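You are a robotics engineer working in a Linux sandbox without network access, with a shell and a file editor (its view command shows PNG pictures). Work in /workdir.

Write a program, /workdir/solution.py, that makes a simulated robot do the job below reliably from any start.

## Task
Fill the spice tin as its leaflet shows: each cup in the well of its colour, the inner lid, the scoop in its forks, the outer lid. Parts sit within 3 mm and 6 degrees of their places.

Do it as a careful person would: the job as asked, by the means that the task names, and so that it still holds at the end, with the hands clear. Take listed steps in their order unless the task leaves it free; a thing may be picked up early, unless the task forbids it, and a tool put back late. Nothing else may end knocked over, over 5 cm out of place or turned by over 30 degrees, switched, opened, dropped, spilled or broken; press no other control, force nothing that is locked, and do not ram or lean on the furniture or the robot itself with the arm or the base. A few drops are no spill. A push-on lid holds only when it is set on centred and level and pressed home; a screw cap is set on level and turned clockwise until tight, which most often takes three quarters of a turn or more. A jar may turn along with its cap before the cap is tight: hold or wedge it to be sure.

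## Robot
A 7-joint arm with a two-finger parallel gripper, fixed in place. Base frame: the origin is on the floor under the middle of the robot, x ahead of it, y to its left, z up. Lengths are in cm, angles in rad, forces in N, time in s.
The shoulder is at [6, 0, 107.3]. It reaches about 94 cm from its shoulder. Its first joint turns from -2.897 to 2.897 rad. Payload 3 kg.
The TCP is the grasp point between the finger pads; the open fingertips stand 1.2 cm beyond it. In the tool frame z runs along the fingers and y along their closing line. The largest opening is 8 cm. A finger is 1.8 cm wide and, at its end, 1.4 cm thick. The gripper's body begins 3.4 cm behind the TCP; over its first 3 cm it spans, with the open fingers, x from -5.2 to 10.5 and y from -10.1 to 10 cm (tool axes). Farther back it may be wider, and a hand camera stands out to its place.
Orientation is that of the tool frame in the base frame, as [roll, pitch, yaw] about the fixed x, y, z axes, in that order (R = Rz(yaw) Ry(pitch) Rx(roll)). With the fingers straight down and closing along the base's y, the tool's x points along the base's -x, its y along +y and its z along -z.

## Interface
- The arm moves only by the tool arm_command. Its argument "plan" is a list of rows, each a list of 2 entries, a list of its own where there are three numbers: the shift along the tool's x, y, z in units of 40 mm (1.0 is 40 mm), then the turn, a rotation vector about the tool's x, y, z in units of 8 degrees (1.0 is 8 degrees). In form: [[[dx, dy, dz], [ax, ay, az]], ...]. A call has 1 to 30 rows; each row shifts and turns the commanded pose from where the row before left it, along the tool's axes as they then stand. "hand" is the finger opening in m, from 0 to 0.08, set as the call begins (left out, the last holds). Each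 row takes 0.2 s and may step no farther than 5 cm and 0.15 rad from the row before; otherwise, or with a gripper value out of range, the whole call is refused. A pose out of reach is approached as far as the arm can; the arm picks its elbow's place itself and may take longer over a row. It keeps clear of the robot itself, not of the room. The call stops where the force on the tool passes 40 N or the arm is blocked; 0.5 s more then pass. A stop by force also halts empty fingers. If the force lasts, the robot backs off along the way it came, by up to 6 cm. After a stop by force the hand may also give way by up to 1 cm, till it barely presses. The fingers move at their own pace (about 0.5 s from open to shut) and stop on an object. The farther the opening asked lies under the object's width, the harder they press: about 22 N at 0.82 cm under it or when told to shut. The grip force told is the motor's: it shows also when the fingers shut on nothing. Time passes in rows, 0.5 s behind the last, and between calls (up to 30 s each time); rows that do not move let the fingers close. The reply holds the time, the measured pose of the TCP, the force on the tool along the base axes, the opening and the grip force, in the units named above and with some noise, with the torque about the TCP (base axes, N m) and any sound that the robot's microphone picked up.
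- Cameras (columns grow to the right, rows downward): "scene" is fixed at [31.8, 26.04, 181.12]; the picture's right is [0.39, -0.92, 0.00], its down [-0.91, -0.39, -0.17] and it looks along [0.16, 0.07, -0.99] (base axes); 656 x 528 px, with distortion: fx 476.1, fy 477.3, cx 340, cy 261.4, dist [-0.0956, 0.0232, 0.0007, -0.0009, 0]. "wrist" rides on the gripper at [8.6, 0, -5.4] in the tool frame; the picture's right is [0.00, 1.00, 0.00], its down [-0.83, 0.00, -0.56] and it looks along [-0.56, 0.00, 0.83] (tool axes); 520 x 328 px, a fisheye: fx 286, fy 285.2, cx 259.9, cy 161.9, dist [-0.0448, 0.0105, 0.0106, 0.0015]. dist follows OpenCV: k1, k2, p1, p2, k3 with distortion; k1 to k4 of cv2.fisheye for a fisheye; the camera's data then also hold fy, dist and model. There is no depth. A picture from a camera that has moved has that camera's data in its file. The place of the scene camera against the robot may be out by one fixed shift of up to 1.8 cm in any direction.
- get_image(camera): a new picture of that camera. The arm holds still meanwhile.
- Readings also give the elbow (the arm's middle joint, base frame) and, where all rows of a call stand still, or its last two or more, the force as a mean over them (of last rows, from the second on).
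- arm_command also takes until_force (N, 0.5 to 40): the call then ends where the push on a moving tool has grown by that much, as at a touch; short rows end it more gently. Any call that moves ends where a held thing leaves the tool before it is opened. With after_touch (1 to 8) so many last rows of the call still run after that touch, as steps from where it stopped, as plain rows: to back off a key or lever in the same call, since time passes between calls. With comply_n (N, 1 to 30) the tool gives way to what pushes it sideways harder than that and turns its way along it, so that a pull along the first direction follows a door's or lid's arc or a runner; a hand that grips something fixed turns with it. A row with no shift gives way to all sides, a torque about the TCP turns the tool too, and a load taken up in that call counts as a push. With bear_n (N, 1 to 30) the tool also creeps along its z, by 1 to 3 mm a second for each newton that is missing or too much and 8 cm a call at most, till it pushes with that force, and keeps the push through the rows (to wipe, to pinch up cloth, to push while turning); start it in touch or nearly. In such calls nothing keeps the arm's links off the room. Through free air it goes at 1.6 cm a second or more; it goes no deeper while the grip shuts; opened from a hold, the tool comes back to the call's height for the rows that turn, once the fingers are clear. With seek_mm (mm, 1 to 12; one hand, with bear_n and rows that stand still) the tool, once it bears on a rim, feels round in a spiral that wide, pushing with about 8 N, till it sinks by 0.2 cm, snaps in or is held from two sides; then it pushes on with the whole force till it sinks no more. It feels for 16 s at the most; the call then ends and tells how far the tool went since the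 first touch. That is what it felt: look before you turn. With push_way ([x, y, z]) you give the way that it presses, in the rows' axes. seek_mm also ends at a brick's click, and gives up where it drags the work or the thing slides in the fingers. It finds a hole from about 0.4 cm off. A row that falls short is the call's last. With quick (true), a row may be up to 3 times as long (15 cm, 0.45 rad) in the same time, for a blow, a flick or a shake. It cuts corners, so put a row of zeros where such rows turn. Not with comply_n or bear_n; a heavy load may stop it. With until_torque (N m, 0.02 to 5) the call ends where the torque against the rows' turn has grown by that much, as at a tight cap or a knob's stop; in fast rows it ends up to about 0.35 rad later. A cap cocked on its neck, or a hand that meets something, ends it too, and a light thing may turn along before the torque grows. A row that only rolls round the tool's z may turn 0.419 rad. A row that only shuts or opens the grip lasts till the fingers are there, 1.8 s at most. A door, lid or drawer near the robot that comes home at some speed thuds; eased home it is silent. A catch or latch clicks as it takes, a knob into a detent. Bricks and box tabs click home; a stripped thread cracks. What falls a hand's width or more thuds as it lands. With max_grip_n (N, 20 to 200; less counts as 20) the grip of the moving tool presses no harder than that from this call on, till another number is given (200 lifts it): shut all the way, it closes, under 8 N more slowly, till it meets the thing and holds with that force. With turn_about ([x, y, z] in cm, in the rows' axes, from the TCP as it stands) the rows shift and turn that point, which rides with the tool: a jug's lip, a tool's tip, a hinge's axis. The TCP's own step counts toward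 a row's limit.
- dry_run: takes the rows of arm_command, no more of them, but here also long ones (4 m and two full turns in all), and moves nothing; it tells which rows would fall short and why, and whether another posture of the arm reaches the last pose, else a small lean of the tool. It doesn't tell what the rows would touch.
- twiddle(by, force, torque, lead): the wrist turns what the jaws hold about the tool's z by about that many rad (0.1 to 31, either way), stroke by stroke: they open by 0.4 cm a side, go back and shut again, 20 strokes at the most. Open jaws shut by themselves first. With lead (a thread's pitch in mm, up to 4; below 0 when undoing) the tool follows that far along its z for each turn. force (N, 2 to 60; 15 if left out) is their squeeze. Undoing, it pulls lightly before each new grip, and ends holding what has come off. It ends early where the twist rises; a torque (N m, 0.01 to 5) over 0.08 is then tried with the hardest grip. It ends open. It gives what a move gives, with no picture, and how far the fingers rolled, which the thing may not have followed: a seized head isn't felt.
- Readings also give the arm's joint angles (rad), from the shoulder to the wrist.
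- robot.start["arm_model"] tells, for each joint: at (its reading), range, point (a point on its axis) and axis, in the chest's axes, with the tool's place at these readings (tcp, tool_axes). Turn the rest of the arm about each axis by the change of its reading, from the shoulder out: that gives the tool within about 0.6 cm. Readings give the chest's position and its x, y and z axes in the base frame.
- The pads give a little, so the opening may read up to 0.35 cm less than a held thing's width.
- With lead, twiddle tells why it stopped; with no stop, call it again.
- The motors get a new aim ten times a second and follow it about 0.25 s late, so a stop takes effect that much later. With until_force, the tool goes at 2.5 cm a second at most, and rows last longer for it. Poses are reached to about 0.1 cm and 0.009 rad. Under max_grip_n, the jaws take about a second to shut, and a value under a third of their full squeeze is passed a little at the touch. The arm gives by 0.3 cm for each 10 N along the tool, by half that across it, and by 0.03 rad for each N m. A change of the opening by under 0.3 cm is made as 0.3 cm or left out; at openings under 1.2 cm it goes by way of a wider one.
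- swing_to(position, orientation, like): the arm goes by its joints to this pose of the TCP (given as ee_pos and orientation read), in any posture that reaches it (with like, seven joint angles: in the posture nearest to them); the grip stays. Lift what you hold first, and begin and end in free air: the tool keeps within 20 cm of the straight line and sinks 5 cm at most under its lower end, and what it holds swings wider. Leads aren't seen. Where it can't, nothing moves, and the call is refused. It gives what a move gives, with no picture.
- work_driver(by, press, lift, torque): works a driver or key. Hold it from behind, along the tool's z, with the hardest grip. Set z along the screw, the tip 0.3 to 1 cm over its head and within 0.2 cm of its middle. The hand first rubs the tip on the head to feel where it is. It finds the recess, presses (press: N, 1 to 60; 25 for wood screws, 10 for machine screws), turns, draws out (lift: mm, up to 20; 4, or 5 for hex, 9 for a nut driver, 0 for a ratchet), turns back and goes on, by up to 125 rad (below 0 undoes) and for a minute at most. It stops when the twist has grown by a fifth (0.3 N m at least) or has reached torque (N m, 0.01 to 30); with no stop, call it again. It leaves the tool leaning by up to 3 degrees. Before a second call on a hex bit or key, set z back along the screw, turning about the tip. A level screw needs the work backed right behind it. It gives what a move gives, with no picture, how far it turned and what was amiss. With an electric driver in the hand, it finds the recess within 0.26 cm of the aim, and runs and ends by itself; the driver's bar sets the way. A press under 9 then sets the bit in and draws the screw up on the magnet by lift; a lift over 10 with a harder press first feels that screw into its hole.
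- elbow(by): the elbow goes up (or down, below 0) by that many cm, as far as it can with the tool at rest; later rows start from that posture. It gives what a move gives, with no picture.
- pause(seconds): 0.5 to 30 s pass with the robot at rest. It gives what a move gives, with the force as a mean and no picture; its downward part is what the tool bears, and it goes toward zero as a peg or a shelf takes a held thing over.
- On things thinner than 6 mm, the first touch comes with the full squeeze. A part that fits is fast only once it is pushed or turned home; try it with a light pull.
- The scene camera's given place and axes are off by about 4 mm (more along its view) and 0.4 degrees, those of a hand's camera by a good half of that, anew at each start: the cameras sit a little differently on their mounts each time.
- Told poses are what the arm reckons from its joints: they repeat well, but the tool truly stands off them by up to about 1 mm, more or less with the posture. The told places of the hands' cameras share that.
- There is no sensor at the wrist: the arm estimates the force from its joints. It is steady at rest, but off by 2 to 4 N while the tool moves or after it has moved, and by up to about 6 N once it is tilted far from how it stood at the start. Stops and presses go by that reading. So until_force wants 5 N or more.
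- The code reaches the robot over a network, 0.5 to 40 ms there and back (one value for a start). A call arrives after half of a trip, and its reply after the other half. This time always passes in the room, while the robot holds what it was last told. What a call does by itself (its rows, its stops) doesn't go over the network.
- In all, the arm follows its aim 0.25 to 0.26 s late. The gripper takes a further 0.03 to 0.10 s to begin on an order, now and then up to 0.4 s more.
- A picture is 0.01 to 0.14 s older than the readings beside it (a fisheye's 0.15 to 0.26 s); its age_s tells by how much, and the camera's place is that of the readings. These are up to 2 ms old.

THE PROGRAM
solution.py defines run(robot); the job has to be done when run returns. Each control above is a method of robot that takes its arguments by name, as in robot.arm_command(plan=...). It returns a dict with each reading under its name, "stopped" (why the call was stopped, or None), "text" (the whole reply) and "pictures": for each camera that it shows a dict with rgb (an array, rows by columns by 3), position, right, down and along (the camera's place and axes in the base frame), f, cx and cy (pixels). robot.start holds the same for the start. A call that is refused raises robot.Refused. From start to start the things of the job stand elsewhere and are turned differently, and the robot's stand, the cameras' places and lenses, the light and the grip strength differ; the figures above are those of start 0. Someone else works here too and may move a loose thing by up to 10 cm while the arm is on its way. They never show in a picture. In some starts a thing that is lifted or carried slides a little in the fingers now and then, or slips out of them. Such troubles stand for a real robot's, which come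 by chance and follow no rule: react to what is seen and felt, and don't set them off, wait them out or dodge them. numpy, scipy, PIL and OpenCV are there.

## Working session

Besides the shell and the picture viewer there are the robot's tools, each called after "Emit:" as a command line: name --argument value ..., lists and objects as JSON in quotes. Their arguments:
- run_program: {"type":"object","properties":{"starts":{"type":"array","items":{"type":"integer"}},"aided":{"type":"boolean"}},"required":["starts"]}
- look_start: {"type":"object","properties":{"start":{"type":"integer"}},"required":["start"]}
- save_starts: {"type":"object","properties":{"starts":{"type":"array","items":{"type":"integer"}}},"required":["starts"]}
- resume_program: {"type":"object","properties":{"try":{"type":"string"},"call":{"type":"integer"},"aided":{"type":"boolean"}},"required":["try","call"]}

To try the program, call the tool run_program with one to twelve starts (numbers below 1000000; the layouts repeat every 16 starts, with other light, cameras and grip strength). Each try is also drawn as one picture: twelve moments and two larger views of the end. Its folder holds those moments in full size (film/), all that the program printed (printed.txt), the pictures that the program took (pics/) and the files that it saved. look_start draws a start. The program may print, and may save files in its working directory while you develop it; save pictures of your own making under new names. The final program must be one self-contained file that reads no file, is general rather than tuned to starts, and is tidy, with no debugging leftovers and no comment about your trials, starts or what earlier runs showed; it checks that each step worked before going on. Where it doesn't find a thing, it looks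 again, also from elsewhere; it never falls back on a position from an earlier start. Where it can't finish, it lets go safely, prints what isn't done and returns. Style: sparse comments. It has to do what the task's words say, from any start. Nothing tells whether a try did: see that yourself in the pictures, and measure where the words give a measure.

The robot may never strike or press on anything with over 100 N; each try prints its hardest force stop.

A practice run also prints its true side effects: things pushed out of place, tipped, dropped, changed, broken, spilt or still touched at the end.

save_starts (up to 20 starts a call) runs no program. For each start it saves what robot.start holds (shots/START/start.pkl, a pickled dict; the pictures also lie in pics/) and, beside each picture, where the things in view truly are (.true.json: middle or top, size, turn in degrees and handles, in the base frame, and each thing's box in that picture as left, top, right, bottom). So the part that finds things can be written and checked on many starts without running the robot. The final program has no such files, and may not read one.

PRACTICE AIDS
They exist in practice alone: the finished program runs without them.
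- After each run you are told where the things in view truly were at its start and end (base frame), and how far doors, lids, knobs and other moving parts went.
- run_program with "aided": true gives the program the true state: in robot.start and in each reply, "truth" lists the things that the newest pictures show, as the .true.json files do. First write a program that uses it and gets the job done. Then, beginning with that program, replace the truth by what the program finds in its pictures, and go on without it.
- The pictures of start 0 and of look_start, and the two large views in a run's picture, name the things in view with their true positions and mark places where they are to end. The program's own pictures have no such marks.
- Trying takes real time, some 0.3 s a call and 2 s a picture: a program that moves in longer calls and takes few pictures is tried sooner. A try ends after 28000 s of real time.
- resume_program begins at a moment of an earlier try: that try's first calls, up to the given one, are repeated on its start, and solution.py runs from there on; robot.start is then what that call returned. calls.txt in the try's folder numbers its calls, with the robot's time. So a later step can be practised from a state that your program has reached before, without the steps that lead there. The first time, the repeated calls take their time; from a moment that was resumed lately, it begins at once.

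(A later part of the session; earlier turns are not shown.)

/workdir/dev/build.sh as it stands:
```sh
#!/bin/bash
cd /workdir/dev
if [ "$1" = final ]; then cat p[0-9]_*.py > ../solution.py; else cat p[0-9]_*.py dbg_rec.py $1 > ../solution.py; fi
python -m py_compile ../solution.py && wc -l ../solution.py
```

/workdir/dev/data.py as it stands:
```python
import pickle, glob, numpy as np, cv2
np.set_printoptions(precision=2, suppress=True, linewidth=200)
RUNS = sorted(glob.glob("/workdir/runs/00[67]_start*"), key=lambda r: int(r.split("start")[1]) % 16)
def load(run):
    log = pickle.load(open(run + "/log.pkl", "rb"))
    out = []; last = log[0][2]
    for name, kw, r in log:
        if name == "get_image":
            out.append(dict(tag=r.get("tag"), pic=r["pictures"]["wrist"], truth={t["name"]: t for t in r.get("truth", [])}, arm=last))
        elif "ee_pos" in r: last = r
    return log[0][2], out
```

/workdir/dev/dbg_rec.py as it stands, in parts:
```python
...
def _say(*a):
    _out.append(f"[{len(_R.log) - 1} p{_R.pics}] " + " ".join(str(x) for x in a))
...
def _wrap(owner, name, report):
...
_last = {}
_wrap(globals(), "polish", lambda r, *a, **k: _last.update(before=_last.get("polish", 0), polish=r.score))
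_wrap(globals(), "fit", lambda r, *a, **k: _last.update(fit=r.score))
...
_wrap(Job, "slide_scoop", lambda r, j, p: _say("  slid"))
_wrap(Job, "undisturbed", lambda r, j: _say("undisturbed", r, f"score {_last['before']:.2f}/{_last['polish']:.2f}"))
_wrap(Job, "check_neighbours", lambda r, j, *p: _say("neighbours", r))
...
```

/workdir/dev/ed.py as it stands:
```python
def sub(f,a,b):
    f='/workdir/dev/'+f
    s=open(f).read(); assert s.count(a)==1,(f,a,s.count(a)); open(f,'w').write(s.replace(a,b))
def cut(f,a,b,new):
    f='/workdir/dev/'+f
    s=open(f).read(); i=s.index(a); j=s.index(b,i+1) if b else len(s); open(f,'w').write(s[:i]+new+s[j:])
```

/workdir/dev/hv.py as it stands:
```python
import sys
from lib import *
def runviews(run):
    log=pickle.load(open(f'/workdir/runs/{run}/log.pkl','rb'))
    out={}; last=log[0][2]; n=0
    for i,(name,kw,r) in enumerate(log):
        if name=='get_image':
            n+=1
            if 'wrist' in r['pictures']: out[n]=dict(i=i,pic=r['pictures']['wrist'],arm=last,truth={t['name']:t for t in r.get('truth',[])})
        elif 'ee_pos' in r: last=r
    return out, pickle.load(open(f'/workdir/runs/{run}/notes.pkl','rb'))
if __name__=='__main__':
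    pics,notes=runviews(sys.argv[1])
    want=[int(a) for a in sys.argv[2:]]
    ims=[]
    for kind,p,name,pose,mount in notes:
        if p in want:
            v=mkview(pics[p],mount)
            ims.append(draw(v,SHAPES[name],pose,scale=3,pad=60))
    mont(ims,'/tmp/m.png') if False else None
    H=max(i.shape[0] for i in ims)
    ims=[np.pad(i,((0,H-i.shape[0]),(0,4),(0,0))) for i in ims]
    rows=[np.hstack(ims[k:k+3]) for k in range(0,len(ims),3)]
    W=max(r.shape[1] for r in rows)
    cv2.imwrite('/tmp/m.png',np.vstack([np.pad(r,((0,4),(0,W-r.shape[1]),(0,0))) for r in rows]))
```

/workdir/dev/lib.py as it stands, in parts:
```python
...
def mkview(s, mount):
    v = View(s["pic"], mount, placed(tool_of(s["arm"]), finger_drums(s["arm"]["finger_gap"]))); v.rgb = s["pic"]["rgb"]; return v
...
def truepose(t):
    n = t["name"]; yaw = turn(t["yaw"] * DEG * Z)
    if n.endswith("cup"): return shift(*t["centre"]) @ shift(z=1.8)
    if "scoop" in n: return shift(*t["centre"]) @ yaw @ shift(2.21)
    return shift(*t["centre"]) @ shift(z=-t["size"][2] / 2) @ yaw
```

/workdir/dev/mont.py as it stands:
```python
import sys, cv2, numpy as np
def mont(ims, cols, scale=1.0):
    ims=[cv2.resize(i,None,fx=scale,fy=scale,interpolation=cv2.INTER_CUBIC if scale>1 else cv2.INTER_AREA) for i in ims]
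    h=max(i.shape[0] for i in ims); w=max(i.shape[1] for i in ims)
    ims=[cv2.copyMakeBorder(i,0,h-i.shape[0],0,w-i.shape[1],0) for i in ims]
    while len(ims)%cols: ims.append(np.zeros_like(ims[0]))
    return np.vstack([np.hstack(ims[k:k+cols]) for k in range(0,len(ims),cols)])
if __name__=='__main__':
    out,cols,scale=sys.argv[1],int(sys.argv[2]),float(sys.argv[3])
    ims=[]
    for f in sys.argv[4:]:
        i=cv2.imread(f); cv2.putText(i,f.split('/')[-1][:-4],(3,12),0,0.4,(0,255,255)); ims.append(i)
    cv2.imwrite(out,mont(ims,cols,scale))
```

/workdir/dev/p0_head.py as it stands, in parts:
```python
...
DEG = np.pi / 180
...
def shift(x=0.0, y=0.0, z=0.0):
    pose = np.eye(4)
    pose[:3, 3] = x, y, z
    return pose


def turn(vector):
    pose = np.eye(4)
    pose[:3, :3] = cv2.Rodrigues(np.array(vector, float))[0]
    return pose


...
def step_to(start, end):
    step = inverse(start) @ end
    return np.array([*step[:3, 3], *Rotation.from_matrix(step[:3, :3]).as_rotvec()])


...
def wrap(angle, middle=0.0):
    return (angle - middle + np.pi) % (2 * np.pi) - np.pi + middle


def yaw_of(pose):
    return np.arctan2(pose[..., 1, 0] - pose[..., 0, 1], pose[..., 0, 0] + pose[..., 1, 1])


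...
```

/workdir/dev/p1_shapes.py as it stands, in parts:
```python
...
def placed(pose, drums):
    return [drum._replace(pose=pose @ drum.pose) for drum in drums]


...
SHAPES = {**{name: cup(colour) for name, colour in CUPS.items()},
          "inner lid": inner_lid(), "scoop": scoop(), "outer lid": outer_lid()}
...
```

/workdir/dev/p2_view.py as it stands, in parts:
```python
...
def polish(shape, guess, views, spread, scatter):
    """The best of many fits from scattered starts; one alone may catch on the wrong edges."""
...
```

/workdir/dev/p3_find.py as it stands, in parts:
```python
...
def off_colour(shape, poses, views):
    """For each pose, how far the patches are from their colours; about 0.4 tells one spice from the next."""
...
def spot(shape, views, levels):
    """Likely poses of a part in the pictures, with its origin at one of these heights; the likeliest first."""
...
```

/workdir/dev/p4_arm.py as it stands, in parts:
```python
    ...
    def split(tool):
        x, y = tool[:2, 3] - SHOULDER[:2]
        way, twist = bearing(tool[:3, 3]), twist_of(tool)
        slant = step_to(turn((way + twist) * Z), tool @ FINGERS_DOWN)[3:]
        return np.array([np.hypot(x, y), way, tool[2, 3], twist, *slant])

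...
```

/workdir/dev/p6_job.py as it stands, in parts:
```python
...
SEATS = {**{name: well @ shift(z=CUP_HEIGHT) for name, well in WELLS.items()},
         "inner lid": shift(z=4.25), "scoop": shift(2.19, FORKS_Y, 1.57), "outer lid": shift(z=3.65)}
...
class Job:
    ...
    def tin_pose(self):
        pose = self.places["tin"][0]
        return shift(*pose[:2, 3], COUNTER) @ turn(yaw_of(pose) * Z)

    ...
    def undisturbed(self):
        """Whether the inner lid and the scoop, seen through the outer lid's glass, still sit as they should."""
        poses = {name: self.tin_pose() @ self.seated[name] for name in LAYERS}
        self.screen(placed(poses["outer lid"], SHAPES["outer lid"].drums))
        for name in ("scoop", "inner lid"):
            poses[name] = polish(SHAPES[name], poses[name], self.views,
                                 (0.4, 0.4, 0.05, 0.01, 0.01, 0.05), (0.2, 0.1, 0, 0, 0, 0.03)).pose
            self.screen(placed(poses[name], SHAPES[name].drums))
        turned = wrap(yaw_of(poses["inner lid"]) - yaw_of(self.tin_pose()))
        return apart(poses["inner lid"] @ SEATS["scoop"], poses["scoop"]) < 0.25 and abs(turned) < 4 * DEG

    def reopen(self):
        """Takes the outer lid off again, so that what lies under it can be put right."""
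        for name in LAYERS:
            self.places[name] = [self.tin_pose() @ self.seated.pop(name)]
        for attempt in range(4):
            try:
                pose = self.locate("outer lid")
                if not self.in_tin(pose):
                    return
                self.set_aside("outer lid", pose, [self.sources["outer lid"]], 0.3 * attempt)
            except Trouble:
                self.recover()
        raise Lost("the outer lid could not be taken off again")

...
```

```bash
cd /workdir/runs && ls | tail -8; grep -n "" 028_start44/debug.txt | tail -75 | cut -c1-210
```

```text
026_start42
026_start44
027_start38
027_start42
027_start44
028_start38
028_start42
028_start44
13:[58 p21] inspect scoop true [39.4, 54.6, 75.9] err [ 0.1  -0.07  0.07] tilt 0.7/0 dyaw -0.3 score 0.76
14:[58 p21]   grasp scoop [-3.49  0.    1.  ] lean 1 twist 75 stretch 56.3
15:[67 p23]   hand tool in part [-3.47  0.02  0.92] rot [  -0.19   -0.09 -179.96] score 0.63 gap 1.12 true [39.4, 54.6, 76.0] err [ 0.12 -0.11 -0.01] tilt 0.7/0 dyaw 0.2
16:[70 p24]   hand tool in part [-3.5   0.02  0.98] rot [   3.38    0.01 -179.89] score 0.65 gap 1.10 true [67.6, 43.0, 82.3] err [-0.05 -0.06  0.19] tilt 2.3/2 dyaw 0.0
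17:[70 p24]   tin true [67.9, 42.4, 76.4] err [ 0.07  0.06 -0.01] tilt 0.1/0 dyaw 0.0 score 0.57
18:[72 p25]   hand tool in part [-3.48  0.01  1.03] rot [ -1.97  -0.1  179.91] score 0.73 gap 1.10 true [66.2, 46.8, 81.6] err [-0.09 -0.08  0.15] tilt 0.8/0 dyaw 0.2
19:[74 p25]   lower height 0.14 twist -15 stretch 69.2 off [-0.05 -0.02] F [-0.4, -0.1, 0.2]
20:[82 p27] inspect scoop true [66.2, 46.8, 79.8] err [-0.02 -0.12  0.09] tilt 1.1/0 dyaw 0.6 score 0.72
21:[82 p27]   tin true [67.9, 42.4, 76.4] err [ 0.05  0.03 -0.01] tilt 0.1/0 dyaw -0.3 score 0.46
22:[82 p27]   in place True [-0.01  0.05  0.09] [ 1.03 -0.31  0.66]
23:[92 p32] inspect scoop true [66.2, 46.8, 79.8] err [-0.   -0.09  0.01] tilt 0.7/0 dyaw 0.5 score 0.70
24:[92 p32]   tin true [67.9, 42.4, 76.4] err [ 0.07  0.04 -0.04] tilt 0.1/0 dyaw -0.2 score 0.46
25:[92 p32]   in place False [-0.52  0.02 -0.01] [ 0.7  -0.16  0.47]
26:[104 p32]   slid
27:[108 p34] inspect scoop true [65.7, 46.6, 79.8] err [ 0.01 -0.13  0.06] tilt 0.7/0 dyaw -0.3 score 0.71
28:[108 p34]   tin true [67.9, 42.4, 76.4] err [ 0.06  0.02 -0.02] tilt 0.1/0 dyaw -0.0 score 0.47
29:[108 p34]   in place True [-0.01  0.09  0.06] [ 0.52 -0.39  1.52]
30:[123 p41] survey {'turm': 1, 'chil': 1, 'card': 1, 'salt': 3, 'cumi': 1, 'must': 2, 'rose': 1, 'oute': 1} wrong: []
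31:[128 p43] inspect outer lid true [88.0, 23.3, 77.7] err [ 0.03 -0.1   0.02] tilt 0.2/0 score 0.75
32:[128 p43]   grasp outer lid [-0.17 -0.    5.53] lean 16 twist -1 stretch 71.6
33:[137 p45]   hand tool in part [-0.14  0.01  5.52] rot [  0.06 -16.1   -0.01] score 0.52 gap 2.76 true [88.0, 23.3, 77.7] err [ 0.02 -0.06  0.02] tilt 0.3/0
34:[138 p45] SOUND ['stopped in row 10: the held thing left the tool; the commanded pose is now the measured one']
35:[145 p47] inspect outer lid true [88.1, 23.3, 77.7] err [ 0.02 -0.14 -0.01] tilt 0.2/0 score 0.72
36:[145 p47]   grasp outer lid [-0.21  0.    5.51] lean 20 twist -1 stretch 70.6
37:[156 p49]   hand tool in part [-0.15 -0.    5.56] rot [  0.1  -19.69  -0.02] score 0.48 gap 2.76 true [88.0, 23.3, 77.7] err [ 0.04 -0.07  0.02] tilt 0.2/0
38:[159 p50]   hand tool in part [-0.13 -0.02  5.92] rot [ -0.09 -19.66   0.02] score 0.58 gap 2.74 true [68.0, 42.5, 85.6] err [-0.01 -0.08  0.05] tilt 0.3/0
39:[159 p50]   tin true [67.9, 42.4, 76.4] err [ 0.1   0.01 -0.04] tilt 0.1/0 dyaw -0.1 score 0.59
40:[161 p51]   hand tool in part [-0.16 -0.04  5.9 ] rot [ -0.13 -19.67   0.02] score 0.58 gap 2.74 true [68.0, 42.5, 83.2] err [-0.02 -0.06  0.05] tilt 0.3/0
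41:[164 p51]   lower height 0.07 twist -3 stretch 60.1 off [0.02 0.11] F [-1.3, 0.8, -2.4]
42:[173 p53] inspect outer lid true [68.0, 42.5, 80.5] err [ 0.02 -0.1   0.07] tilt 0.3/0 score 0.69
43:[173 p53]   in place True [-0.01  0.03  0.02] [ -0.2   -0.42 163.14]
44:[173 p53] undisturbed False score 0.59/0.30
45:[177 p55] inspect outer lid true [68.0, 42.5, 80.5] err [ 0.03 -0.11  0.05] tilt 0.3/0 score 0.67
46:[177 p55]   grasp outer lid [-0.21 -0.    5.51] lean 20 twist -4 stretch 60.2
47:[187 p57]   hand tool in part [-0.21 -0.    5.41] rot [  0.2  -19.73  -0.04] score 0.56 gap 2.76 true [68.0, 42.5, 80.5] err [-0.   -0.04  0.05] tilt 0.3/0
48:[190 p58]   hand tool in part [-0.22 -0.02  5.37] rot [  0.31 -19.76  -0.06] score 0.45 gap 2.76 true [88.0, 23.3, 86.1] err [ 0.04 -0.04  0.06] tilt 0.2/0
49:[192 p58]   lower height 0.06 twist -1 stretch 70.6 off [-0.04 -0.01] F [-0.6, -0.2, -1.5]
50:[200 p60] inspect outer lid true [88.0, 23.3, 77.7] err [ 0.08 -0.14  0.02] tilt 0.1/0 score 0.71
51:[210 p65] inspect inner lid true [67.9, 42.5, 79.4] err [ 0.02 -0.15 -0.01] tilt 0.7/0 dyaw 29.8 score 0.49
52:[210 p65]   in place False [ 0.08  0.05 -0.06] [ 0.45  0.59 34.9 ]
53:[210 p65]   grasp inner lid [0.   0.   2.45] lean 1 twist 17 stretch 66.3
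54:[219 p67]   hand tool in part [ 0.02 -0.01  2.49] rot [  -0.13   -0.12 -179.04] score 0.42 gap 1.92 true [67.9, 42.5, 79.4] err [ 0.03 -0.1  -0.  ] tilt 0.3/0 dyaw 32.3
55:[220 p68]   hand tool in part [ 0.04 -0.03  2.49] rot [  0.34   0.29 179.62] score 0.42 gap 1.92 true [67.9, 42.5, 79.4] err [ 0.05 -0.1  -0.  ] tilt 0.1/0 dyaw 30.9
56:[223 p69]   hand tool in part [0.07 0.01 2.48] rot [  0.46   0.29 179.03] score 0.45 gap 1.92 true [60.1, 54.1, 88.2] err [ 0.01 -0.06  0.02] tilt 0.1/0 dyaw 30.0
57:[223 p69]   tin true [67.9, 42.5, 76.4] err [ 0.1  -0.09  0.04] tilt 0.1/0 dyaw -0.3 score 0.70
58:[227 p70]   hand tool in part [ 0.09 -0.    2.46] rot [  0.31   0.23 178.54] score 0.44 gap 1.92 true [68.0, 42.4, 81.2] err [ 0.08 -0.04  0.07] tilt 0.1/0 dyaw 29.3
59:[231 p70]   lower height 0.01 twist -16 stretch 66.5 off [0.05 0.02] F [-0.7, -0.3, -0.6]
60:[239 p72] inspect inner lid true [68.0, 42.5, 79.4] err [-0.08 -0.14  0.07] tilt 0.9/0 dyaw -0.3 score 0.43
61:[239 p72]   in place False [0.07 0.02 0.02] [ -0.02   0.92 -29.94]
62:[239 p72]   grasp inner lid [0.   0.   2.45] lean 1 twist -18 stretch 66.2
63:[248 p74]   hand tool in part [ 0.01 -0.07  2.5 ] rot [ -0.13   0.3  149.89] score 0.64 gap 1.94 true [68.0, 42.5, 79.4] err [-0.08 -0.08  0.03] tilt 0.7/0 dyaw -0.6
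64:[249 p75]   hand tool in part [ 0.07 -0.03  2.49] rot [  0.36   0.1  149.93] score 0.63 gap 1.94 true [68.0, 42.5, 79.4] err [-0.03 -0.05  0.05] tilt 0.3/0 dyaw -0.5
65:[252 p76]   hand tool in part [0.08 0.05 2.49] rot [  0.77  -0.34 150.29] score 0.73 gap 1.94 true [60.1, 54.1, 88.2] err [ 0.01 -0.07  0.03] tilt 0.2/0 dyaw -0.3
66:[252 p76]   tin true [67.9, 42.5, 76.4] err [ 0.1  -0.08  0.05] tilt 0.1/0 dyaw -0.3 score 0.71
67:[256 p77]   hand tool in part [0.07 0.05 2.52] rot [  0.84  -0.41 150.51] score 0.75 gap 1.94 true [68.0, 42.5, 81.2] err [ 0.01 -0.07 -0.  ] tilt 0.3/0 dyaw -0.3
68:[258 p77]   lower height -0.06 twist 12 stretch 66.2 off [0.06 0.04] F [-1.8, -0.5, 1.6]
69:[266 p79] inspect inner lid true [68.0, 42.5, 79.4] err [-0.11 -0.14  0.04] tilt 1.4/0 dyaw -2.0 score 0.47
70:[266 p79]   in place True [ 0.09  0.03 -0.01] [ 0.22  1.42 -1.6 ]
71:[270 p81] inspect scoop true [66.2, 46.9, 79.8] err [ 0.04 -0.1   0.01] tilt 0.3/0 dyaw -0.2 score 0.70
72:[270 p81]   tin NONE score 0.42
73:[270 p81]   in place False [0.49 0.09 0.01] [ 0.16 -0.3   2.78]
74:[282 p81]   slid
75:[292 p86] inspect scoop true [66.7, 47.1, 79.8] err [ 0.02 -0.07  0.07] tilt 0.8/0 dyaw 0.7 score 0.74
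76:[292 p86]   tin true [67.9, 42.5, 76.4] err [0.14 0.06 0.03] tilt 0.1/0 dyaw 0.8 score 0.46
77:[292 p86]   in place True [-0.05  0.1   0.07] [ 0.66 -0.41  2.5 ]
78:[296 p88] inspect outer lid true [88.0, 23.3, 77.7] err [ 0.09 -0.15  0.01] tilt 0.2/0 score 0.70
79:[296 p88]   grasp outer lid [-0.21 -0.    5.51] lean 20 twist -1 stretch 70.6
80:[306 p90]   hand tool in part [-0.24 -0.02  5.48] rot [  0.03 -19.88  -0.01] score 0.48 gap 2.76 true [88.0, 23.3, 77.7] err [ 0.06 -0.08  0.02] tilt 0.2/0
81:[309 p91]   hand tool in part [-0.25 -0.04  5.48] rot [ -0.13 -19.67   0.02] score 0.49 gap 2.76 true [68.0, 42.6, 86.0] err [ 0.03 -0.06  0.03] tilt 0.5/0
82:[309 p91]   tin true [67.9, 42.5, 76.4] err [ 0.21  0.03 -0.03] tilt 0.1/0 dyaw 1.3 score 0.54
83:[311 p92]   hand tool in part [-0.27 -0.02  5.46] rot [ -0.04 -19.73   0.01] score 0.54 gap 2.76 true [68.1, 42.6, 83.1] err [ 0.06 -0.04  0.04] tilt 0.4/1
84:[313 p92]   lower height 0.12 twist -1 stretch 60.1 off [0.01 0.01] F [-1.1, -1.3, -1.9]
85:[322 p94] inspect outer lid true [68.1, 42.5, 80.5] err [ 0.06 -0.14  0.06] tilt 0.3/0 score 0.68
86:[322 p94]   in place True [0.01 0.19 0.01] [ -0.13  -0.4  161.7 ]
87:[322 p94] undisturbed False score 0.64/0.29
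```

```bash
cd /workdir/dev && cat lib.py t51.py pv.py; ls -la ../runs/028_start44
```

```text
import glob as _g, os as _os
for _f in sorted(_g.glob("/workdir/dev/p[0-9]_*.py")):
    exec(compile(open(_f).read(), _f, "exec"))
from data import *
from mont import mont
def tool_of(r): return shift(*r["ee_pos"]) @ turn(Rotation.from_euler("xyz", r["orientation"]).as_rotvec())
def mkview(s, mount):
    v = View(s["pic"], mount, placed(tool_of(s["arm"]), finger_drums(s["arm"]["finger_gap"]))); v.rgb = s["pic"]["rgb"]; return v
def draw(v, shape, pose, scale=3, crop=True, gain=1.0, pad=20):
    im = cv2.resize(np.clip(v.rgb[..., ::-1] * float(gain), 0, 255).astype(np.uint8), None, fx=scale, fy=scale, interpolation=cv2.INTER_CUBIC)
    P, _ = v.outline(shape, pose)
    if not len(P): return im[:10,:10]
    uv = (v.project(P) + 0.5) * scale - 0.5
    for u in uv: cv2.circle(im, tuple(np.round(u * 16).astype(int)), 16, (0, 255, 255), -1, cv2.LINE_AA, 4)
    if crop:
        lo = np.maximum(uv.min(0) - pad, 0).astype(int); hi = (uv.max(0) + pad).astype(int)
        im = im[lo[1]:hi[1], lo[0]:hi[0]]
    return im
def tinpose(t): return shift(*t["centre"][:2], t["foot_top_z"][0]) @ turn(t["yaw"] * DEG * Z)
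KINDS = {"round spice tin": tin({}), **{("wooden spice scoop" if n == "scoop" else n): k for n, k in SHAPES.items()}}
def truepose(t):
    n = t["name"]; yaw = turn(t["yaw"] * DEG * Z)
    if n.endswith("cup"): return shift(*t["centre"]) @ shift(z=1.8)
    if "scoop" in n: return shift(*t["centre"]) @ yaw @ shift(2.21)
    return shift(*t["centre"]) @ shift(z=-t["size"][2] / 2) @ yaw
import os; os.environ['OMP_NUM_THREADS']='1'; os.environ['OPENBLAS_NUM_THREADS']='1'
from hv import *
from multiprocessing import Pool
import glob
def ev(run):
    pics,notes=runviews(run)
    n=[n for n in notes if n[0]=='inspect' and n[2]=='outer lid']
    tn=[n for n in notes if n[0]=='tin' and 'scoop' in n[2]]
    if len(n)<2 or not tn: return run+' -'
    n=n[-1]; seated,tp=tn[-1][2],tn[-1][3]; tp=shift(*tp[:2,3],COUNTER)@turn(yaw_of(tp)*Z)
    views=[mkview(pics[p],n[4]) for p in (n[1]-1,n[1])]; T=pics[n[1]]['truth']
    for v in views: v.blockers+=placed(n[3],SHAPES['outer lid'].drums)
    sh=SHAPES['scoop']; g=tp@seated['scoop']
    cands=spot(sh,views,[g[2,3]])
    sc=polish(sh,cands[0] if cands else g,views,sh.spread,np.array(sh.spread)*[0.1,0.1,0.3,1,1,0.1])
    ok=confirm(sh,sc.pose,views) is not None
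    s2=polish(sh,g,views,(0.3,0.3,0.05,0.02,0.01,0.04),(0.15,0.1,0,0,0,0.02))
    for v in views: v.blockers+=placed(s2.pose,sh.drums)
    lid=polish(SHAPES['inner lid'],tp@seated['inner lid'],views,(0.3,0.3,0.05,0.003,0.003,0.05),(0.1,0.1,0,0,0,0.03))
    te=step_to(truepose(T['inner lid'])@SEATS['scoop'],truepose(T['wooden spice scoop'])) if 'inner lid' in T else np.zeros(6)
    e=step_to(lid.pose@SEATS['scoop'],s2.pose)
    return f"{run} n{len(cands)} ok {ok} score {sc.score:.2f}/{s2.score:.2f} miss {off_colour(sh,[sc.pose],views)[0]:.2f} lid {lid.score:.2f} rel {e[:3].round(2)} true {te[:2].round(2)} yaw {wrap(yaw_of(lid.pose)-yaw_of(tp))/DEG:.1f} true {T['inner lid']['yaw']-T.get('round spice tin',T['inner lid'])['yaw']}"
if __name__=='__main__':
    with Pool(2) as p:
        for s in p.imap(ev,sorted(f.split('/')[-2] for f in glob.glob('/workdir/runs/02[2-4]*/log.pkl'))): print(s,flush=True)
import sys
from hv import *
# usage: pv.py run scale x0 y0 x1 y1 pics...
pics,notes=runviews(sys.argv[1]); sc=float(sys.argv[2]); x0,y0,x1,y1=map(int,sys.argv[3:7]); ims=[]
for a in sys.argv[7:]:
    p=int(a.rstrip('o')); s=pics[p]
    im=cv2.resize(np.clip(s['pic']['rgb'][...,::-1]*1.25,0,255).astype(np.uint8),None,fx=sc,fy=sc,interpolation=cv2.INTER_CUBIC)
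    if a.endswith('o'):
        for kind,q,name,pose,mount in notes:
            if q==p or (kind=='inspect' and q==p+1):
                v=mkview(s,mount); sh=tin(name) if kind=='tin' else tin({}) if name=='tin' else SHAPES[name]
                P,_=v.outline(sh,pose)
                for u in (v.project(P)+0.5)*sc-0.5: cv2.circle(im,tuple(np.round(u*16).astype(int)),16,(255,255,0) if kind=='tin' else (0,255,255),-1,cv2.LINE_AA,4)
    im=im[int(y0*sc):int(y1*sc),int(x0*sc):int(x1*sc)].copy(); cv2.putText(im,a,(3,14),0,0.5,(0,255,0)); ims.append(im)
cv2.imwrite('/tmp/m.png',mont(ims,max(1,min(len(ims),1600//ims[0].shape[1]))))
total 52060
drwxr-xr-x  4 agent agent     4096 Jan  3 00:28 .
drwxr-xr-x 91 agent agent     4096 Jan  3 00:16 ..
-rw-r--r--  1 agent agent     7457 Jan  1  1970 calls.txt
-rw-r--r--  1 agent agent     9301 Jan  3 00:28 debug.txt
drwxr-xr-x  2 agent agent     4096 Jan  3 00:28 film
-rw-r--r--  1 agent agent  1324214 Jan  1  1970 film.png
-rw-r--r--  1 agent agent  1076138 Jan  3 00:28 lite.pkl
-rw-r--r--  1 agent agent 50775201 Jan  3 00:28 log.pkl
-rw-r--r--  1 agent agent     9837 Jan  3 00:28 notes.pkl
drwxr-xr-x  2 agent agent    12288 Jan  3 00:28 pics
-rw-r--r--  1 agent agent      171 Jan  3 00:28 printed.txt
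-rw-r--r--  1 agent agent    63535 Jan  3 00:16 solution.py
```

```bash
cd /workdir/dev && ls -la ../runs/02[2-8]*/log.pkl | wc -l; timeout 500 python t51.py
```

```text
29
022_start32 n6 ok True score 0.57/0.55 miss 0.13 lid 0.26 rel [-0.16 -0.    0.06] true [-0.19  0.03] yaw 0.9 true 0.0
022_start33 n10 ok True score 0.61/0.60 miss 0.11 lid 0.32 rel [-0.06 -0.01  0.13] true [-0.11 -0.08] yaw -0.4 true -1.0
022_start34 n12 ok True score 0.57/0.56 miss 0.09 lid 0.24 rel [ 0.03  0.04 -0.  ] true [-0.06 -0.03] yaw -0.8 true 0.0
022_start35 n8 ok True score 0.58/0.58 miss 0.15 lid 0.29 rel [-0.16 -0.16  0.06] true [-0.21 -0.14] yaw 0.8 true -1.0
022_start36 -
022_start37 n6 ok True score 0.66/0.65 miss 0.08 lid 0.30 rel [-0.01 -0.02  0.1 ] true [-0.09 -0.04] yaw 0.6 true -1.0
022_start38 -
022_start39 n10 ok True score 0.51/0.49 miss 0.08 lid 0.30 rel [-0.09 -0.01  0.07] true [-0.12 -0.01] yaw 0.1 true 0.0
023_start35 n9 ok True score 0.58/0.58 miss 0.14 lid 0.27 rel [-0.03 -0.02 -0.02] true [0.14 0.06] yaw 1.2 true 0.0
023_start36 n20 ok True score 0.59/0.57 miss 0.09 lid 0.32 rel [-0.03 -0.09  0.07] true [ 0.01 -0.12] yaw 0.4 true 0.0
023_start38 n6 ok True score 0.56/0.56 miss 0.14 lid 0.32 rel [-0.09  0.03  0.08] true [-0.11  0.04] yaw 1.1 true 2.0
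023_start40 n8 ok True score 0.60/0.60 miss 0.10 lid 0.22 rel [-0.06  0.05 -0.02] true [-0.12  0.03] yaw 0.1 true 1.0
024_start40 n5 ok True score 0.59/0.58 miss 0.13 lid 0.20 rel [-0.05 -0.04  0.02] true [-0.16 -0.04] yaw 0.3 true 0.0
024_start41 n4 ok True score 0.58/0.57 miss 0.14 lid 0.33 rel [-0.03  0.04  0.06] true [0.03 0.1 ] yaw 0.0 true 0.0
024_start42 n8 ok True score 0.60/0.58 miss 0.09 lid 0.33 rel [ 0.29 -0.02  0.06] true [ 0.27 -0.12] yaw 4.4 true 4.0
024_start43 n9 ok False score 0.49/0.41 miss 0.12 lid 0.24 rel [-0.06  0.01  0.06] true [-0.06  0.07] yaw 0.6 true -1.0
024_start44 -
024_start45 n10 ok True score 0.58/0.58 miss 0.11 lid 0.29 rel [-0.05 -0.14  0.01] true [ 0.02 -0.06] yaw 0.4 true -1.0
024_start46 n6 ok True score 0.61/0.57 miss 0.12 lid 0.30 rel [-0.05 -0.06  0.1 ] true [-0.02  0.06] yaw -0.3 true -1.0
024_start47 n6 ok True score 0.65/0.63 miss 0.08 lid 0.31 rel [-0.09  0.06  0.11] true [-0.07  0.07] yaw -0.3 true 0.0
```

```bash
cd /workdir/dev && cat > t52.py <<'EOF'
import os; os.environ['OMP_NUM_THREADS']='1'; os.environ['OPENBLAS_NUM_THREADS']='1'
from hv import *
from multiprocessing import Pool
import glob
def ev(run):
    pics,notes=runviews(run); out=[]
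    for n in notes:
        if n[0]=='inspect' and n[2]=='inner lid':
            T=pics[n[1]]['truth']
            if 'wooden spice scoop' not in T or T['wooden spice scoop']['centre'][2]<79: continue
            lid=truepose(T['inner lid']); sc=truepose(T['wooden spice scoop'])
            sh=SHAPES['inner lid']
            for mode in ('none','drums'):
                views=[mkview(pics[p],n[4]) for p in (n[1]-1,n[1])]
                if mode=='drums':
                    for v in views: v.blockers+=placed(sc,SHAPES['scoop'].drums)
                s=f"{run} p{n[1]} {mode:5s}"
                for d in (-2,2):
                    g=lid@shift(0.1,-0.1)@turn(d*DEG*Z)
                    f=polish(sh,g,views,sh.spread,np.array(sh.spread)*[0.1,0.1,0.3,1,1,0.1])
                    s+=f" | dyaw {wrap(yaw_of(f.pose)-yaw_of(lid))/DEG:5.1f} sc {f.score:.2f} miss {off_colour(sh,[f.pose],views)[0]:.2f}"
                c=spot(sh,views,[lid[2,3]])
                s+=" | spot "+str([round(wrap(yaw_of(p)-yaw_of(lid))/DEG) for p in c[:2]])
                out.append(s)
    return "\n".join(out)
if __name__=='__main__':
    with Pool(2) as p:
        for s in p.imap(ev,sorted(f.split('/')[-2] for f in glob.glob('/workdir/runs/02[6-8]*/log.pkl'))): print(s,flush=True)
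EOF
timeout 550 python t52.py
```

```text
027_start38 p57 none  | dyaw   0.1 sc 0.51 miss 0.11 | dyaw   0.1 sc 0.51 miss 0.11 | spot [0]
027_start38 p57 drums | dyaw   0.2 sc 0.53 miss inf | dyaw   0.2 sc 0.53 miss inf | spot [32]
027_start38 p66 none  | dyaw   0.4 sc 0.50 miss 0.12 | dyaw   0.4 sc 0.50 miss 0.12 | spot [0]
027_start38 p66 drums | dyaw   0.5 sc 0.53 miss inf | dyaw   0.5 sc 0.53 miss inf | spot [15]
027_start38 p73 none  | dyaw   0.6 sc 0.48 miss 0.11 | dyaw   0.6 sc 0.48 miss 0.11 | spot [1]
027_start38 p73 drums | dyaw   0.7 sc 0.51 miss inf | dyaw   0.8 sc 0.51 miss inf | spot [11]
027_start42 p63 none  | dyaw   0.2 sc 0.44 miss 0.05 | dyaw   0.2 sc 0.44 miss 0.05 | spot [0]
027_start42 p63 drums | dyaw   0.2 sc 0.48 miss inf | dyaw   0.2 sc 0.48 miss inf | spot []
027_start42 p79 none  | dyaw   0.2 sc 0.46 miss 0.06 | dyaw   0.3 sc 0.46 miss 0.06 | spot [0]
027_start42 p79 drums | dyaw   0.3 sc 0.50 miss inf | dyaw   0.2 sc 0.50 miss inf | spot [26]
027_start42 p95 none  | dyaw   0.2 sc 0.47 miss 0.05 | dyaw   0.2 sc 0.47 miss 0.05 | spot [0]
027_start42 p95 drums | dyaw   0.2 sc 0.52 miss inf | dyaw   0.2 sc 0.52 miss 0.09 | spot [0]

028_start38 p48 none  | dyaw   1.3 sc 0.48 miss 0.11 | dyaw   1.3 sc 0.48 miss 0.11 | spot [1]
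028_start38 p48 drums | dyaw   1.3 sc 0.51 miss inf | dyaw   1.3 sc 0.51 miss inf | spot [11]
028_start38 p55 none  | dyaw   0.9 sc 0.49 miss 0.09 | dyaw   0.8 sc 0.49 miss 0.09 | spot [1]
028_start38 p55 drums | dyaw   0.9 sc 0.52 miss 0.13 | dyaw   0.9 sc 0.52 miss 0.13 | spot [1]
028_start38 p62 none  | dyaw   2.3 sc 0.47 miss 0.11 | dyaw   2.3 sc 0.47 miss 0.11 | spot [2]
028_start38 p62 drums | dyaw   2.4 sc 0.51 miss inf | dyaw   2.4 sc 0.51 miss inf | spot [12]
028_start42 p48 none  | dyaw  -0.2 sc 0.44 miss 0.05 | dyaw  -0.2 sc 0.44 miss 0.05 | spot [0]
028_start42 p48 drums | dyaw  -0.2 sc 0.47 miss inf | dyaw  -0.2 sc 0.47 miss inf | spot [28]
028_start42 p51 none  | dyaw   0.0 sc 0.45 miss 0.04 | dyaw   0.0 sc 0.45 miss 0.04 | spot [0]
028_start42 p51 drums | dyaw  -0.0 sc 0.48 miss inf | dyaw   0.0 sc 0.48 miss inf | spot [28]
028_start42 p54 none  | dyaw  -0.3 sc 0.46 miss 0.05 | dyaw  -0.3 sc 0.46 miss 0.05 | spot [0]
028_start42 p54 drums | dyaw  -0.3 sc 0.48 miss inf | dyaw  -0.3 sc 0.48 miss inf | spot [28]
028_start42 p57 none  | dyaw  -0.1 sc 0.45 miss 0.04 | dyaw  -0.1 sc 0.45 miss 0.04 | spot [0]
028_start42 p57 drums | dyaw  -0.1 sc 0.47 miss inf | dyaw  -0.1 sc 0.47 miss inf | spot [27]
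028_start42 p60 none  | dyaw   0.1 sc 0.46 miss 0.04 | dyaw   0.1 sc 0.46 miss 0.04 | spot [0]
028_start42 p60 drums | dyaw   0.1 sc 0.49 miss inf | dyaw   0.1 sc 0.49 miss inf | spot [27]
028_start42 p63 none  | dyaw  -0.1 sc 0.45 miss 0.05 | dyaw  -0.1 sc 0.45 miss 0.05 | spot [0]
028_start42 p63 drums | dyaw  -0.1 sc 0.47 miss inf | dyaw  -0.1 sc 0.47 miss inf | spot [27]
028_start42 p70 none  | dyaw  -0.0 sc 0.46 miss 0.05 | dyaw   0.0 sc 0.46 miss 0.05 | spot [0]
028_start42 p70 drums | dyaw  -0.0 sc 0.49 miss inf | dyaw  -0.0 sc 0.49 miss inf | spot [29]
028_start42 p77 none  | dyaw  -0.1 sc 0.48 miss 0.05 | dyaw  -0.1 sc 0.48 miss 0.05 | spot [0]
028_start42 p77 drums | dyaw  -0.1 sc 0.51 miss inf | dyaw  -0.1 sc 0.51 miss inf | spot [23]
028_start44 p65 none  | dyaw  -0.9 sc 0.46 miss 0.16 | dyaw  -0.9 sc 0.46 miss 0.16 | spot [-1]
028_start44 p65 drums | dyaw  -0.8 sc 0.51 miss 0.34 | dyaw  -0.9 sc 0.51 miss 0.34 | spot [25]
028_start44 p72 none  | dyaw  -0.3 sc 0.42 miss 0.16 | dyaw  -0.3 sc 0.41 miss 0.16 | spot [0]
028_start44 p72 drums | dyaw  -0.3 sc 0.47 miss inf | dyaw  -0.3 sc 0.47 miss inf | spot [-9]
028_start44 p79 none  | dyaw  -1.8 sc 0.43 miss 0.17 | dyaw  -1.8 sc 0.43 miss 0.17 | spot [-2]
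028_start44 p79 drums | dyaw  -2.0 sc 0.47 miss 0.38 | dyaw  -2.0 sc 0.47 miss 0.39 | spot [24]
```

```bash
cd /workdir/dev && python - <<'EOF'
from ed import *
sub('p6_job.py','''            self.places[name] = [self.tin_pose() @ self.seated.pop(name)]
''','''            self.places[name] = [self.tin_pose() @ self.seated.pop(name)]
        self.guessed.add("scoop")
''')
sub('p6_job.py','abs(turned) < 4 * DEG','abs(turned) < 4.5 * DEG')
sub('dbg_rec.py','''_wrap(Job, "undisturbed", lambda r, j: _say("undisturbed", r, f"score {_last['before']:.2f}/{_last['polish']:.2f}"))''',
'''_wrap(Job, "undisturbed", lambda r, j: _say("undisturbed", r, f"score {_last['before']:.2f}/{_last['polish']:.2f}", step_to(_last["pose"] @ SEATS["scoop"], _last["pose0"])[:2], f"{wrap(yaw_of(_last['pose']) - yaw_of(j.tin_pose())) / DEG:.1f}"))''')
sub('dbg_rec.py','''polish=r.score))''','''polish=r.score, pose0=_last.get("pose"), pose=r.pose))''')
EOF
./build.sh
```

```text
1305 ../solution.py
```

Emit:
run_program --starts '[44,48,49,50,51,52,53,54]' --aided true

```text
start 44: the program ran to its end; ended at 747 s after 325 calls; force stops 0; side effects: dabba salt on the floor; picture: runs/029_start44/film.png
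truly, at the start (base frame, cm): round spice tin middle [67.9, 42.4, 76.4], turned -163.0 degrees; turmeric cup middle [66.4, 17.0, 76.6], turned -48.0 degrees; chilli cup middle [32.0, 59.4, 76.6], turned 30.0 degrees; cardamom cup middle [78.8, -1.6, 76.6], turned -82.0 degrees; salt cup middle [38.0, 35.4, 76.2], turned -136.0 degrees; cumin cup middle [71.9, 12.6, 76.6], turned -4.0 degrees; mustard seed cup middle [33.7, 48.6, 76.6], turned -10.0 degrees; rose petal cup middle [82.7, 9.6, 76.6], turned -67.0 degrees; inner lid middle [48.9, 67.0, 76.0], turned -45.0 degrees; wooden spice scoop middle [39.4, 54.6, 75.9], turned -45.0 degrees; outer lid middle [88.0, 23.3, 77.7], turned -45.0 degrees
truly, at the end (base frame, cm): round spice tin middle [67.9, 42.4, 76.4], turned -163.0 degrees; turmeric cup middle [67.9, 42.5, 76.2], turned -32.0 degrees; chilli cup middle [62.3, 40.7, 76.2], turned -14.0 degrees; cardamom cup middle [78.8, -1.6, 76.6], turned -82.0 degrees; cumin cup middle [71.9, 12.6, 76.6], turned -4.0 degrees; mustard seed cup middle [33.7, 48.6, 76.6], turned -10.0 degrees; rose petal cup middle [82.7, 9.6, 76.6], turned -67.0 degrees; inner lid middle [48.9, 67.0, 76.0], turned -44.0 degrees; wooden spice scoop middle [39.4, 54.6, 75.9], turned -45.0 degrees; outer lid middle [88.0, 23.3, 77.7], turned -45.0 degrees; red tiffin tin middle [12.5, 69.4, 76.3], turned -45.0 degrees; tiffin lid middle [23.5, 65.6, 75.4], turned 135.0 degrees; blue napkin middle [32.7, 81.5, 76.6], its own corners [[31.5, 82.6, 74.0], [40.2, 86.4, 74.5], [32.0, 88.6, 74.1], [24.9, 80.9, 74.7]], 14% lying open; spice board middle [42.1, 57.6, 74.7], turned -45.0 degrees
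Another try at the salt cup: a move was stopped (stopped in row 8: the held thing left the tool; the commanded pose is now the measured one).
Stopped: the salt cup was not found. Not done: cardamom cup, salt cup, cumin cup, mustard seed cup, rose petal cup, inner lid, scoop, outer lid.
cpu 138.5 pics 134 calls 326

start 48: the program ran to its end; ended at 643 s after 330 calls; force stops 0; side effects: none; picture: runs/029_start48/film.png
truly, at the start (base frame, cm): round spice tin middle [53.0, 28.9, 76.4], turned 51.0 degrees; turmeric cup middle [55.9, 7.4, 76.6], turned 87.0 degrees; chilli cup middle [43.2, 41.5, 76.6], turned -26.0 degrees; cardamom cup middle [71.1, -7.4, 76.6], turned -116.0 degrees; salt cup middle [24.8, 52.4, 76.6], turned -107.0 degrees; cumin cup middle [59.6, 0.2, 76.3], turned 156.0 degrees; mustard seed cup middle [27.9, 42.5, 76.6], turned -57.0 degrees; rose petal cup middle [70.9, 7.3, 76.6], turned -45.0 degrees; inner lid middle [42.9, 67.6, 75.9], turned 25.0 degrees; wooden spice scoop middle [34.3, 49.5, 75.9], turned -44.0 degrees; outer lid middle [79.8, 16.2, 77.7], turned -45.0 degrees; tiffin lid middle [16.4, 58.5, 75.4], turned 135.0 degrees; red tiffin tin middle [5.4, 62.3, 76.3], turned -45.0 degrees; spice board middle [36.9, 52.6, 74.7], turned -44.0 degrees; blue napkin middle [25.7, 74.4, 76.6], its own corners [[24.4, 75.5, 74.0], [33.2, 79.3, 74.5], [24.9, 81.5, 74.1], [17.8, 73.8, 74.7]], 14% lying open
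truly, at the end (base frame, cm): round spice tin middle [53.1, 28.9, 76.4], turned 51.0 degrees; inner lid middle [53.2, 28.9, 79.4], turned 51.0 degrees; wooden spice scoop middle [56.8, 25.9, 79.8], turned 51.0 degrees; outer lid middle [53.2, 29.0, 80.5], turned -24.0 degrees; spice board middle [74.6, 11.0, 74.4], turned -45.0 degrees; spice board middle [36.9, 52.6, 74.7], turned -44.0 degrees; spice tin leaflet middle [80.5, 54.4, 87.3], turned -39.0 degrees
cpu 63.0 pics 93 calls 331

start 49: the program ran to its end; ended at 653 s after 341 calls; force stops 0; side effects: none; picture: runs/029_start49/film.png
truly, at the start (base frame, cm): round spice tin middle [59.7, 49.6, 76.4], turned -45.0 degrees; turmeric cup middle [54.4, 24.7, 76.3], turned 99.0 degrees; chilli cup middle [22.6, 50.7, 76.4], turned 37.0 degrees; cardamom cup middle [65.4, 14.2, 76.6], turned 106.0 degrees; salt cup middle [20.5, 59.7, 76.6], turned -33.0 degrees; cumin cup middle [74.8, 45.1, 76.3], turned -20.0 degrees; mustard seed cup middle [38.8, 50.0, 76.6], turned -154.0 degrees; rose petal cup middle [70.9, 21.4, 76.6], turned -45.0 degrees; inner lid middle [47.3, 65.7, 76.0], turned 138.0 degrees; wooden spice scoop middle [33.8, 59.1, 75.9], turned -46.0 degrees; outer lid middle [79.8, 30.3, 77.7], turned -45.0 degrees
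truly, at the end (base frame, cm): round spice tin middle [59.8, 49.6, 76.4], turned -45.0 degrees; inner lid middle [59.7, 49.7, 79.4], turned -45.0 degrees; wooden spice scoop middle [56.3, 46.5, 79.8], turned -45.0 degrees; outer lid middle [59.8, 49.7, 80.5], turned -16.0 degrees; spice tin leaflet middle [76.8, 74.0, 87.3], turned -41.0 degrees; spice board middle [74.6, 25.1, 74.4], turned -45.0 degrees; spice board middle [36.5, 62.1, 74.7], turned -46.0 degrees
Another try at the turmeric cup: the turmeric cup has moved.
cpu 68.0 pics 99 calls 342

start 50: the program ran to its end; ended at 643 s after 337 calls; force stops 0; side effects: none; picture: runs/029_start50/film.png
truly, at the start (base frame, cm): round spice tin middle [47.0, 35.3, 76.4], turned 98.0 degrees; turmeric cup middle [55.9, 18.7, 76.6], turned 128.0 degrees; chilli cup middle [20.9, 63.1, 76.6], turned 156.0 degrees; cardamom cup middle [68.0, 2.5, 76.6], turned -153.0 degrees; salt cup middle [13.9, 53.0, 76.3], turned -32.0 degrees; cumin cup middle [62.2, 12.7, 76.6], turned -45.0 degrees; mustard seed cup middle [33.1, 43.6, 76.4], turned 134.0 degrees; rose petal cup middle [67.4, 17.9, 76.6], turned -45.0 degrees; inner lid middle [35.5, 71.8, 76.0], turned 138.0 degrees; wooden spice scoop middle [28.8, 58.1, 75.9], turned -45.0 degrees; outer lid middle [76.3, 26.8, 77.7], turned -45.0 degrees; spice board middle [31.5, 61.2, 74.7], turned -45.0 degrees
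truly, at the end (base frame, cm): round spice tin middle [47.1, 35.3, 76.4], turned 98.0 degrees; inner lid middle [47.1, 35.4, 79.4], turned 97.0 degrees; wooden spice scoop middle [51.8, 36.1, 79.8], turned 98.0 degrees; outer lid middle [47.2, 35.4, 80.5], turned -23.0 degrees; spice board middle [71.1, 21.6, 74.4], turned -45.0 degrees; spice board middle [31.5, 61.2, 74.7], turned -45.0 degrees; spice tin leaflet middle [77.9, 61.4, 87.3], turned -32.0 degrees
Another try at the cumin cup: the cumin cup has moved.
cpu 65.0 pics 96 calls 338

start 51: the program ran to its end; ended at 707 s after 371 calls; force stops 0; side effects: none; picture: runs/029_start51/film.png
truly, at the start (base frame, cm): round spice tin middle [43.6, 48.7, 76.4], turned -134.0 degrees; turmeric cup middle [54.3, 31.4, 76.6], turned -127.0 degrees; chilli cup middle [15.0, 55.8, 76.6], turned -66.0 degrees; cardamom cup middle [55.9, 39.9, 76.3], turned 12.0 degrees; salt cup middle [19.3, 48.1, 76.6], turned -147.0 degrees; cumin cup middle [56.9, 12.0, 76.6], turned -83.0 degrees; mustard seed cup middle [27.3, 54.6, 76.6], turned -168.0 degrees; rose petal cup middle [47.8, 27.6, 76.6], turned 172.0 degrees; inner lid middle [30.3, 80.3, 76.0], turned 137.0 degrees; wooden spice scoop middle [22.0, 63.2, 75.9], turned -43.0 degrees; outer lid middle [72.9, 34.2, 77.7], turned -127.0 degrees; spice board middle [64.0, 28.6, 74.4], turned -45.0 degrees
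truly, at the end (base frame, cm): round spice tin middle [43.6, 48.4, 76.4], turned -134.0 degrees; inner lid middle [43.5, 48.5, 79.4], turned -133.0 degrees; wooden spice scoop middle [40.1, 51.8, 79.8], turned -133.0 degrees; outer lid middle [43.6, 48.4, 80.5], turned -111.0 degrees; spice board middle [64.0, 28.6, 74.4], turned -45.0 degrees; spice board middle [24.6, 66.3, 74.7], turned -43.0 degrees; spice tin leaflet middle [66.5, 73.8, 87.3], turned -43.0 degrees
Another try at the mustard seed cup: the mustard seed cup has moved.
cpu 78.5 pics 109 calls 372

start 52: the program ran to its end; ended at 607 s after 315 calls; force stops 0; side effects: none; picture: runs/029_start52/film.png
truly, at the start (base frame, cm): round spice tin middle [54.2, 42.3, 76.4], turned -44.0 degrees; turmeric cup middle [56.2, 20.7, 76.6], turned -21.0 degrees; chilli cup middle [29.5, 48.7, 76.6], turned -148.0 degrees; cardamom cup middle [65.4, 0.6, 76.4], turned -39.0 degrees; salt cup middle [18.4, 60.4, 76.6], turned -151.0 degrees; cumin cup middle [63.5, 11.4, 76.6], turned 143.0 degrees; mustard seed cup middle [38.2, 47.3, 76.3], turned -133.0 degrees; rose petal cup middle [53.6, 12.4, 76.3], turned -132.0 degrees; inner lid middle [37.6, 67.0, 76.0], turned -43.0 degrees; wooden spice scoop middle [30.0, 58.4, 75.9], turned -43.0 degrees; outer lid middle [79.2, 24.3, 77.7], turned 64.0 degrees; spice board middle [70.1, 21.6, 74.4], turned -47.0 degrees
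truly, at the end (base frame, cm): round spice tin middle [54.2, 42.3, 76.4], turned -44.0 degrees; inner lid middle [54.2, 42.3, 79.4], turned -44.0 degrees; wooden spice scoop middle [50.9, 39.0, 79.8], turned -44.0 degrees; outer lid middle [54.2, 42.4, 80.5], turned 94.0 degrees; spice board middle [70.1, 21.6, 74.4], turned -47.0 degrees; spice tin leaflet middle [73.0, 68.4, 87.3], turned -47.0 degrees; spice board middle [32.5, 61.5, 74.7], turned -43.0 degrees
cpu 63.2 pics 91 calls 316

start 53: the program ran to its end; ended at 676 s after 354 calls; force stops 0; side effects: none; picture: runs/029_start53/film.png
truly, at the start (base frame, cm): round spice tin middle [52.4, 43.7, 76.4], turned 37.0 degrees; turmeric cup middle [57.0, 19.8, 76.6], turned -45.0 degrees; chilli cup middle [11.8, 52.4, 76.6], turned 97.0 degrees; cardamom cup middle [72.4, 8.2, 76.6], turned -138.0 degrees; salt cup middle [34.0, 47.4, 76.6], turned 176.0 degrees; cumin cup middle [57.6, 10.7, 76.6], turned 93.0 degrees; mustard seed cup middle [18.8, 43.1, 76.6], turned 51.0 degrees; rose petal cup middle [47.9, 14.3, 76.3], turned 4.0 degrees; inner lid middle [32.4, 70.4, 76.0], turned -137.0 degrees; wooden spice scoop middle [25.3, 54.6, 75.9], turned -45.0 degrees; outer lid middle [73.5, 25.4, 77.7], turned -45.0 degrees; tiffin lid middle [9.3, 65.6, 75.4], turned 135.0 degrees; red tiffin tin middle [-1.6, 69.4, 76.3], turned -45.0 degrees; spice board middle [27.9, 57.6, 74.7], turned -45.0 degrees
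truly, at the end (base frame, cm): round spice tin middle [52.5, 43.7, 76.4], turned 37.0 degrees; turmeric cup middle [52.5, 43.8, 76.2], turned -28.0 degrees; chilli cup middle [57.2, 47.2, 76.2], turned 42.0 degrees; cardamom cup middle [72.4, 8.2, 76.6], turned -138.0 degrees; salt cup middle [47.2, 46.0, 76.2], turned 113.0 degrees; cumin cup middle [57.6, 10.7, 76.6], turned 93.0 degrees; mustard seed cup middle [18.8, 43.1, 76.6], turned 51.0 degrees; rose petal cup middle [47.9, 14.3, 76.3], turned 4.0 degrees; inner lid middle [32.4, 70.4, 76.0], turned -137.0 degrees; wooden spice scoop middle [25.3, 54.6, 75.9], turned -45.0 degrees; outer lid middle [73.5, 25.4, 77.7], turned -45.0 degrees; spice board middle [27.9, 57.6, 74.7], turned -45.0 degrees; spice tin leaflet middle [69.6, 65.6, 87.3], turned -48.0 degrees; spice board middle [68.3, 20.2, 74.4], turned -45.0 degrees
Another try at the chilli cup: a move was stopped (stopped in row 5: the held thing left the tool; the commanded pose is now the measured one).
Another try at the chilli cup: a move was stopped (stopped in row 5: the held thing left the tool; the commanded pose is now the measured one).
Another try at the salt cup: a move was stopped (stopped in row 5: the held thing left the tool; the commanded pose is now the measured one).
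Stopped: the salt cup could not be put in its place. Not done: cardamom cup, salt cup, cumin cup, mustard seed cup, rose petal cup, inner lid, scoop, outer lid.
cpu 96.9 pics 90 calls 355

start 54: the program ran to its end; ended at 623 s after 320 calls; force stops 0; side effects: none; picture: runs/029_start54/film.png
truly, at the start (base frame, cm): round spice tin middle [49.6, 39.2, 76.4], turned 63.0 degrees; turmeric cup middle [60.2, 23.9, 76.6], turned -48.0 degrees; chilli cup middle [29.2, 56.4, 76.6], turned -43.0 degrees; cardamom cup middle [71.9, 14.5, 76.6], turned 71.0 degrees; salt cup middle [26.3, 63.1, 76.6], turned 156.0 degrees; cumin cup middle [65.3, 18.1, 76.6], turned -48.0 degrees; mustard seed cup middle [14.8, 60.2, 75.8], turned 176.0 degrees; rose petal cup middle [70.8, 22.9, 76.6], turned -48.0 degrees; inner lid middle [42.8, 71.1, 76.0], turned -43.0 degrees; wooden spice scoop middle [35.2, 62.5, 75.9], turned -43.0 degrees; outer lid middle [88.6, 32.4, 77.6], turned 133.0 degrees; red tiffin tin middle [5.4, 76.4, 76.3], turned -45.0 degrees; tiffin lid middle [16.4, 72.7, 75.4], turned 135.0 degrees
truly, at the end (base frame, cm): round spice tin middle [49.6, 39.3, 76.4], turned 63.0 degrees; inner lid middle [49.7, 39.3, 79.4], turned 63.0 degrees; wooden spice scoop middle [54.0, 37.1, 79.8], turned 64.0 degrees; outer lid middle [49.7, 39.3, 80.5], turned -15.0 degrees; spice board middle [74.7, 26.4, 74.4], turned -48.0 degrees; spice board middle [37.7, 65.6, 74.7], turned -43.0 degrees
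cpu 62.8 pics 91 calls 321
```

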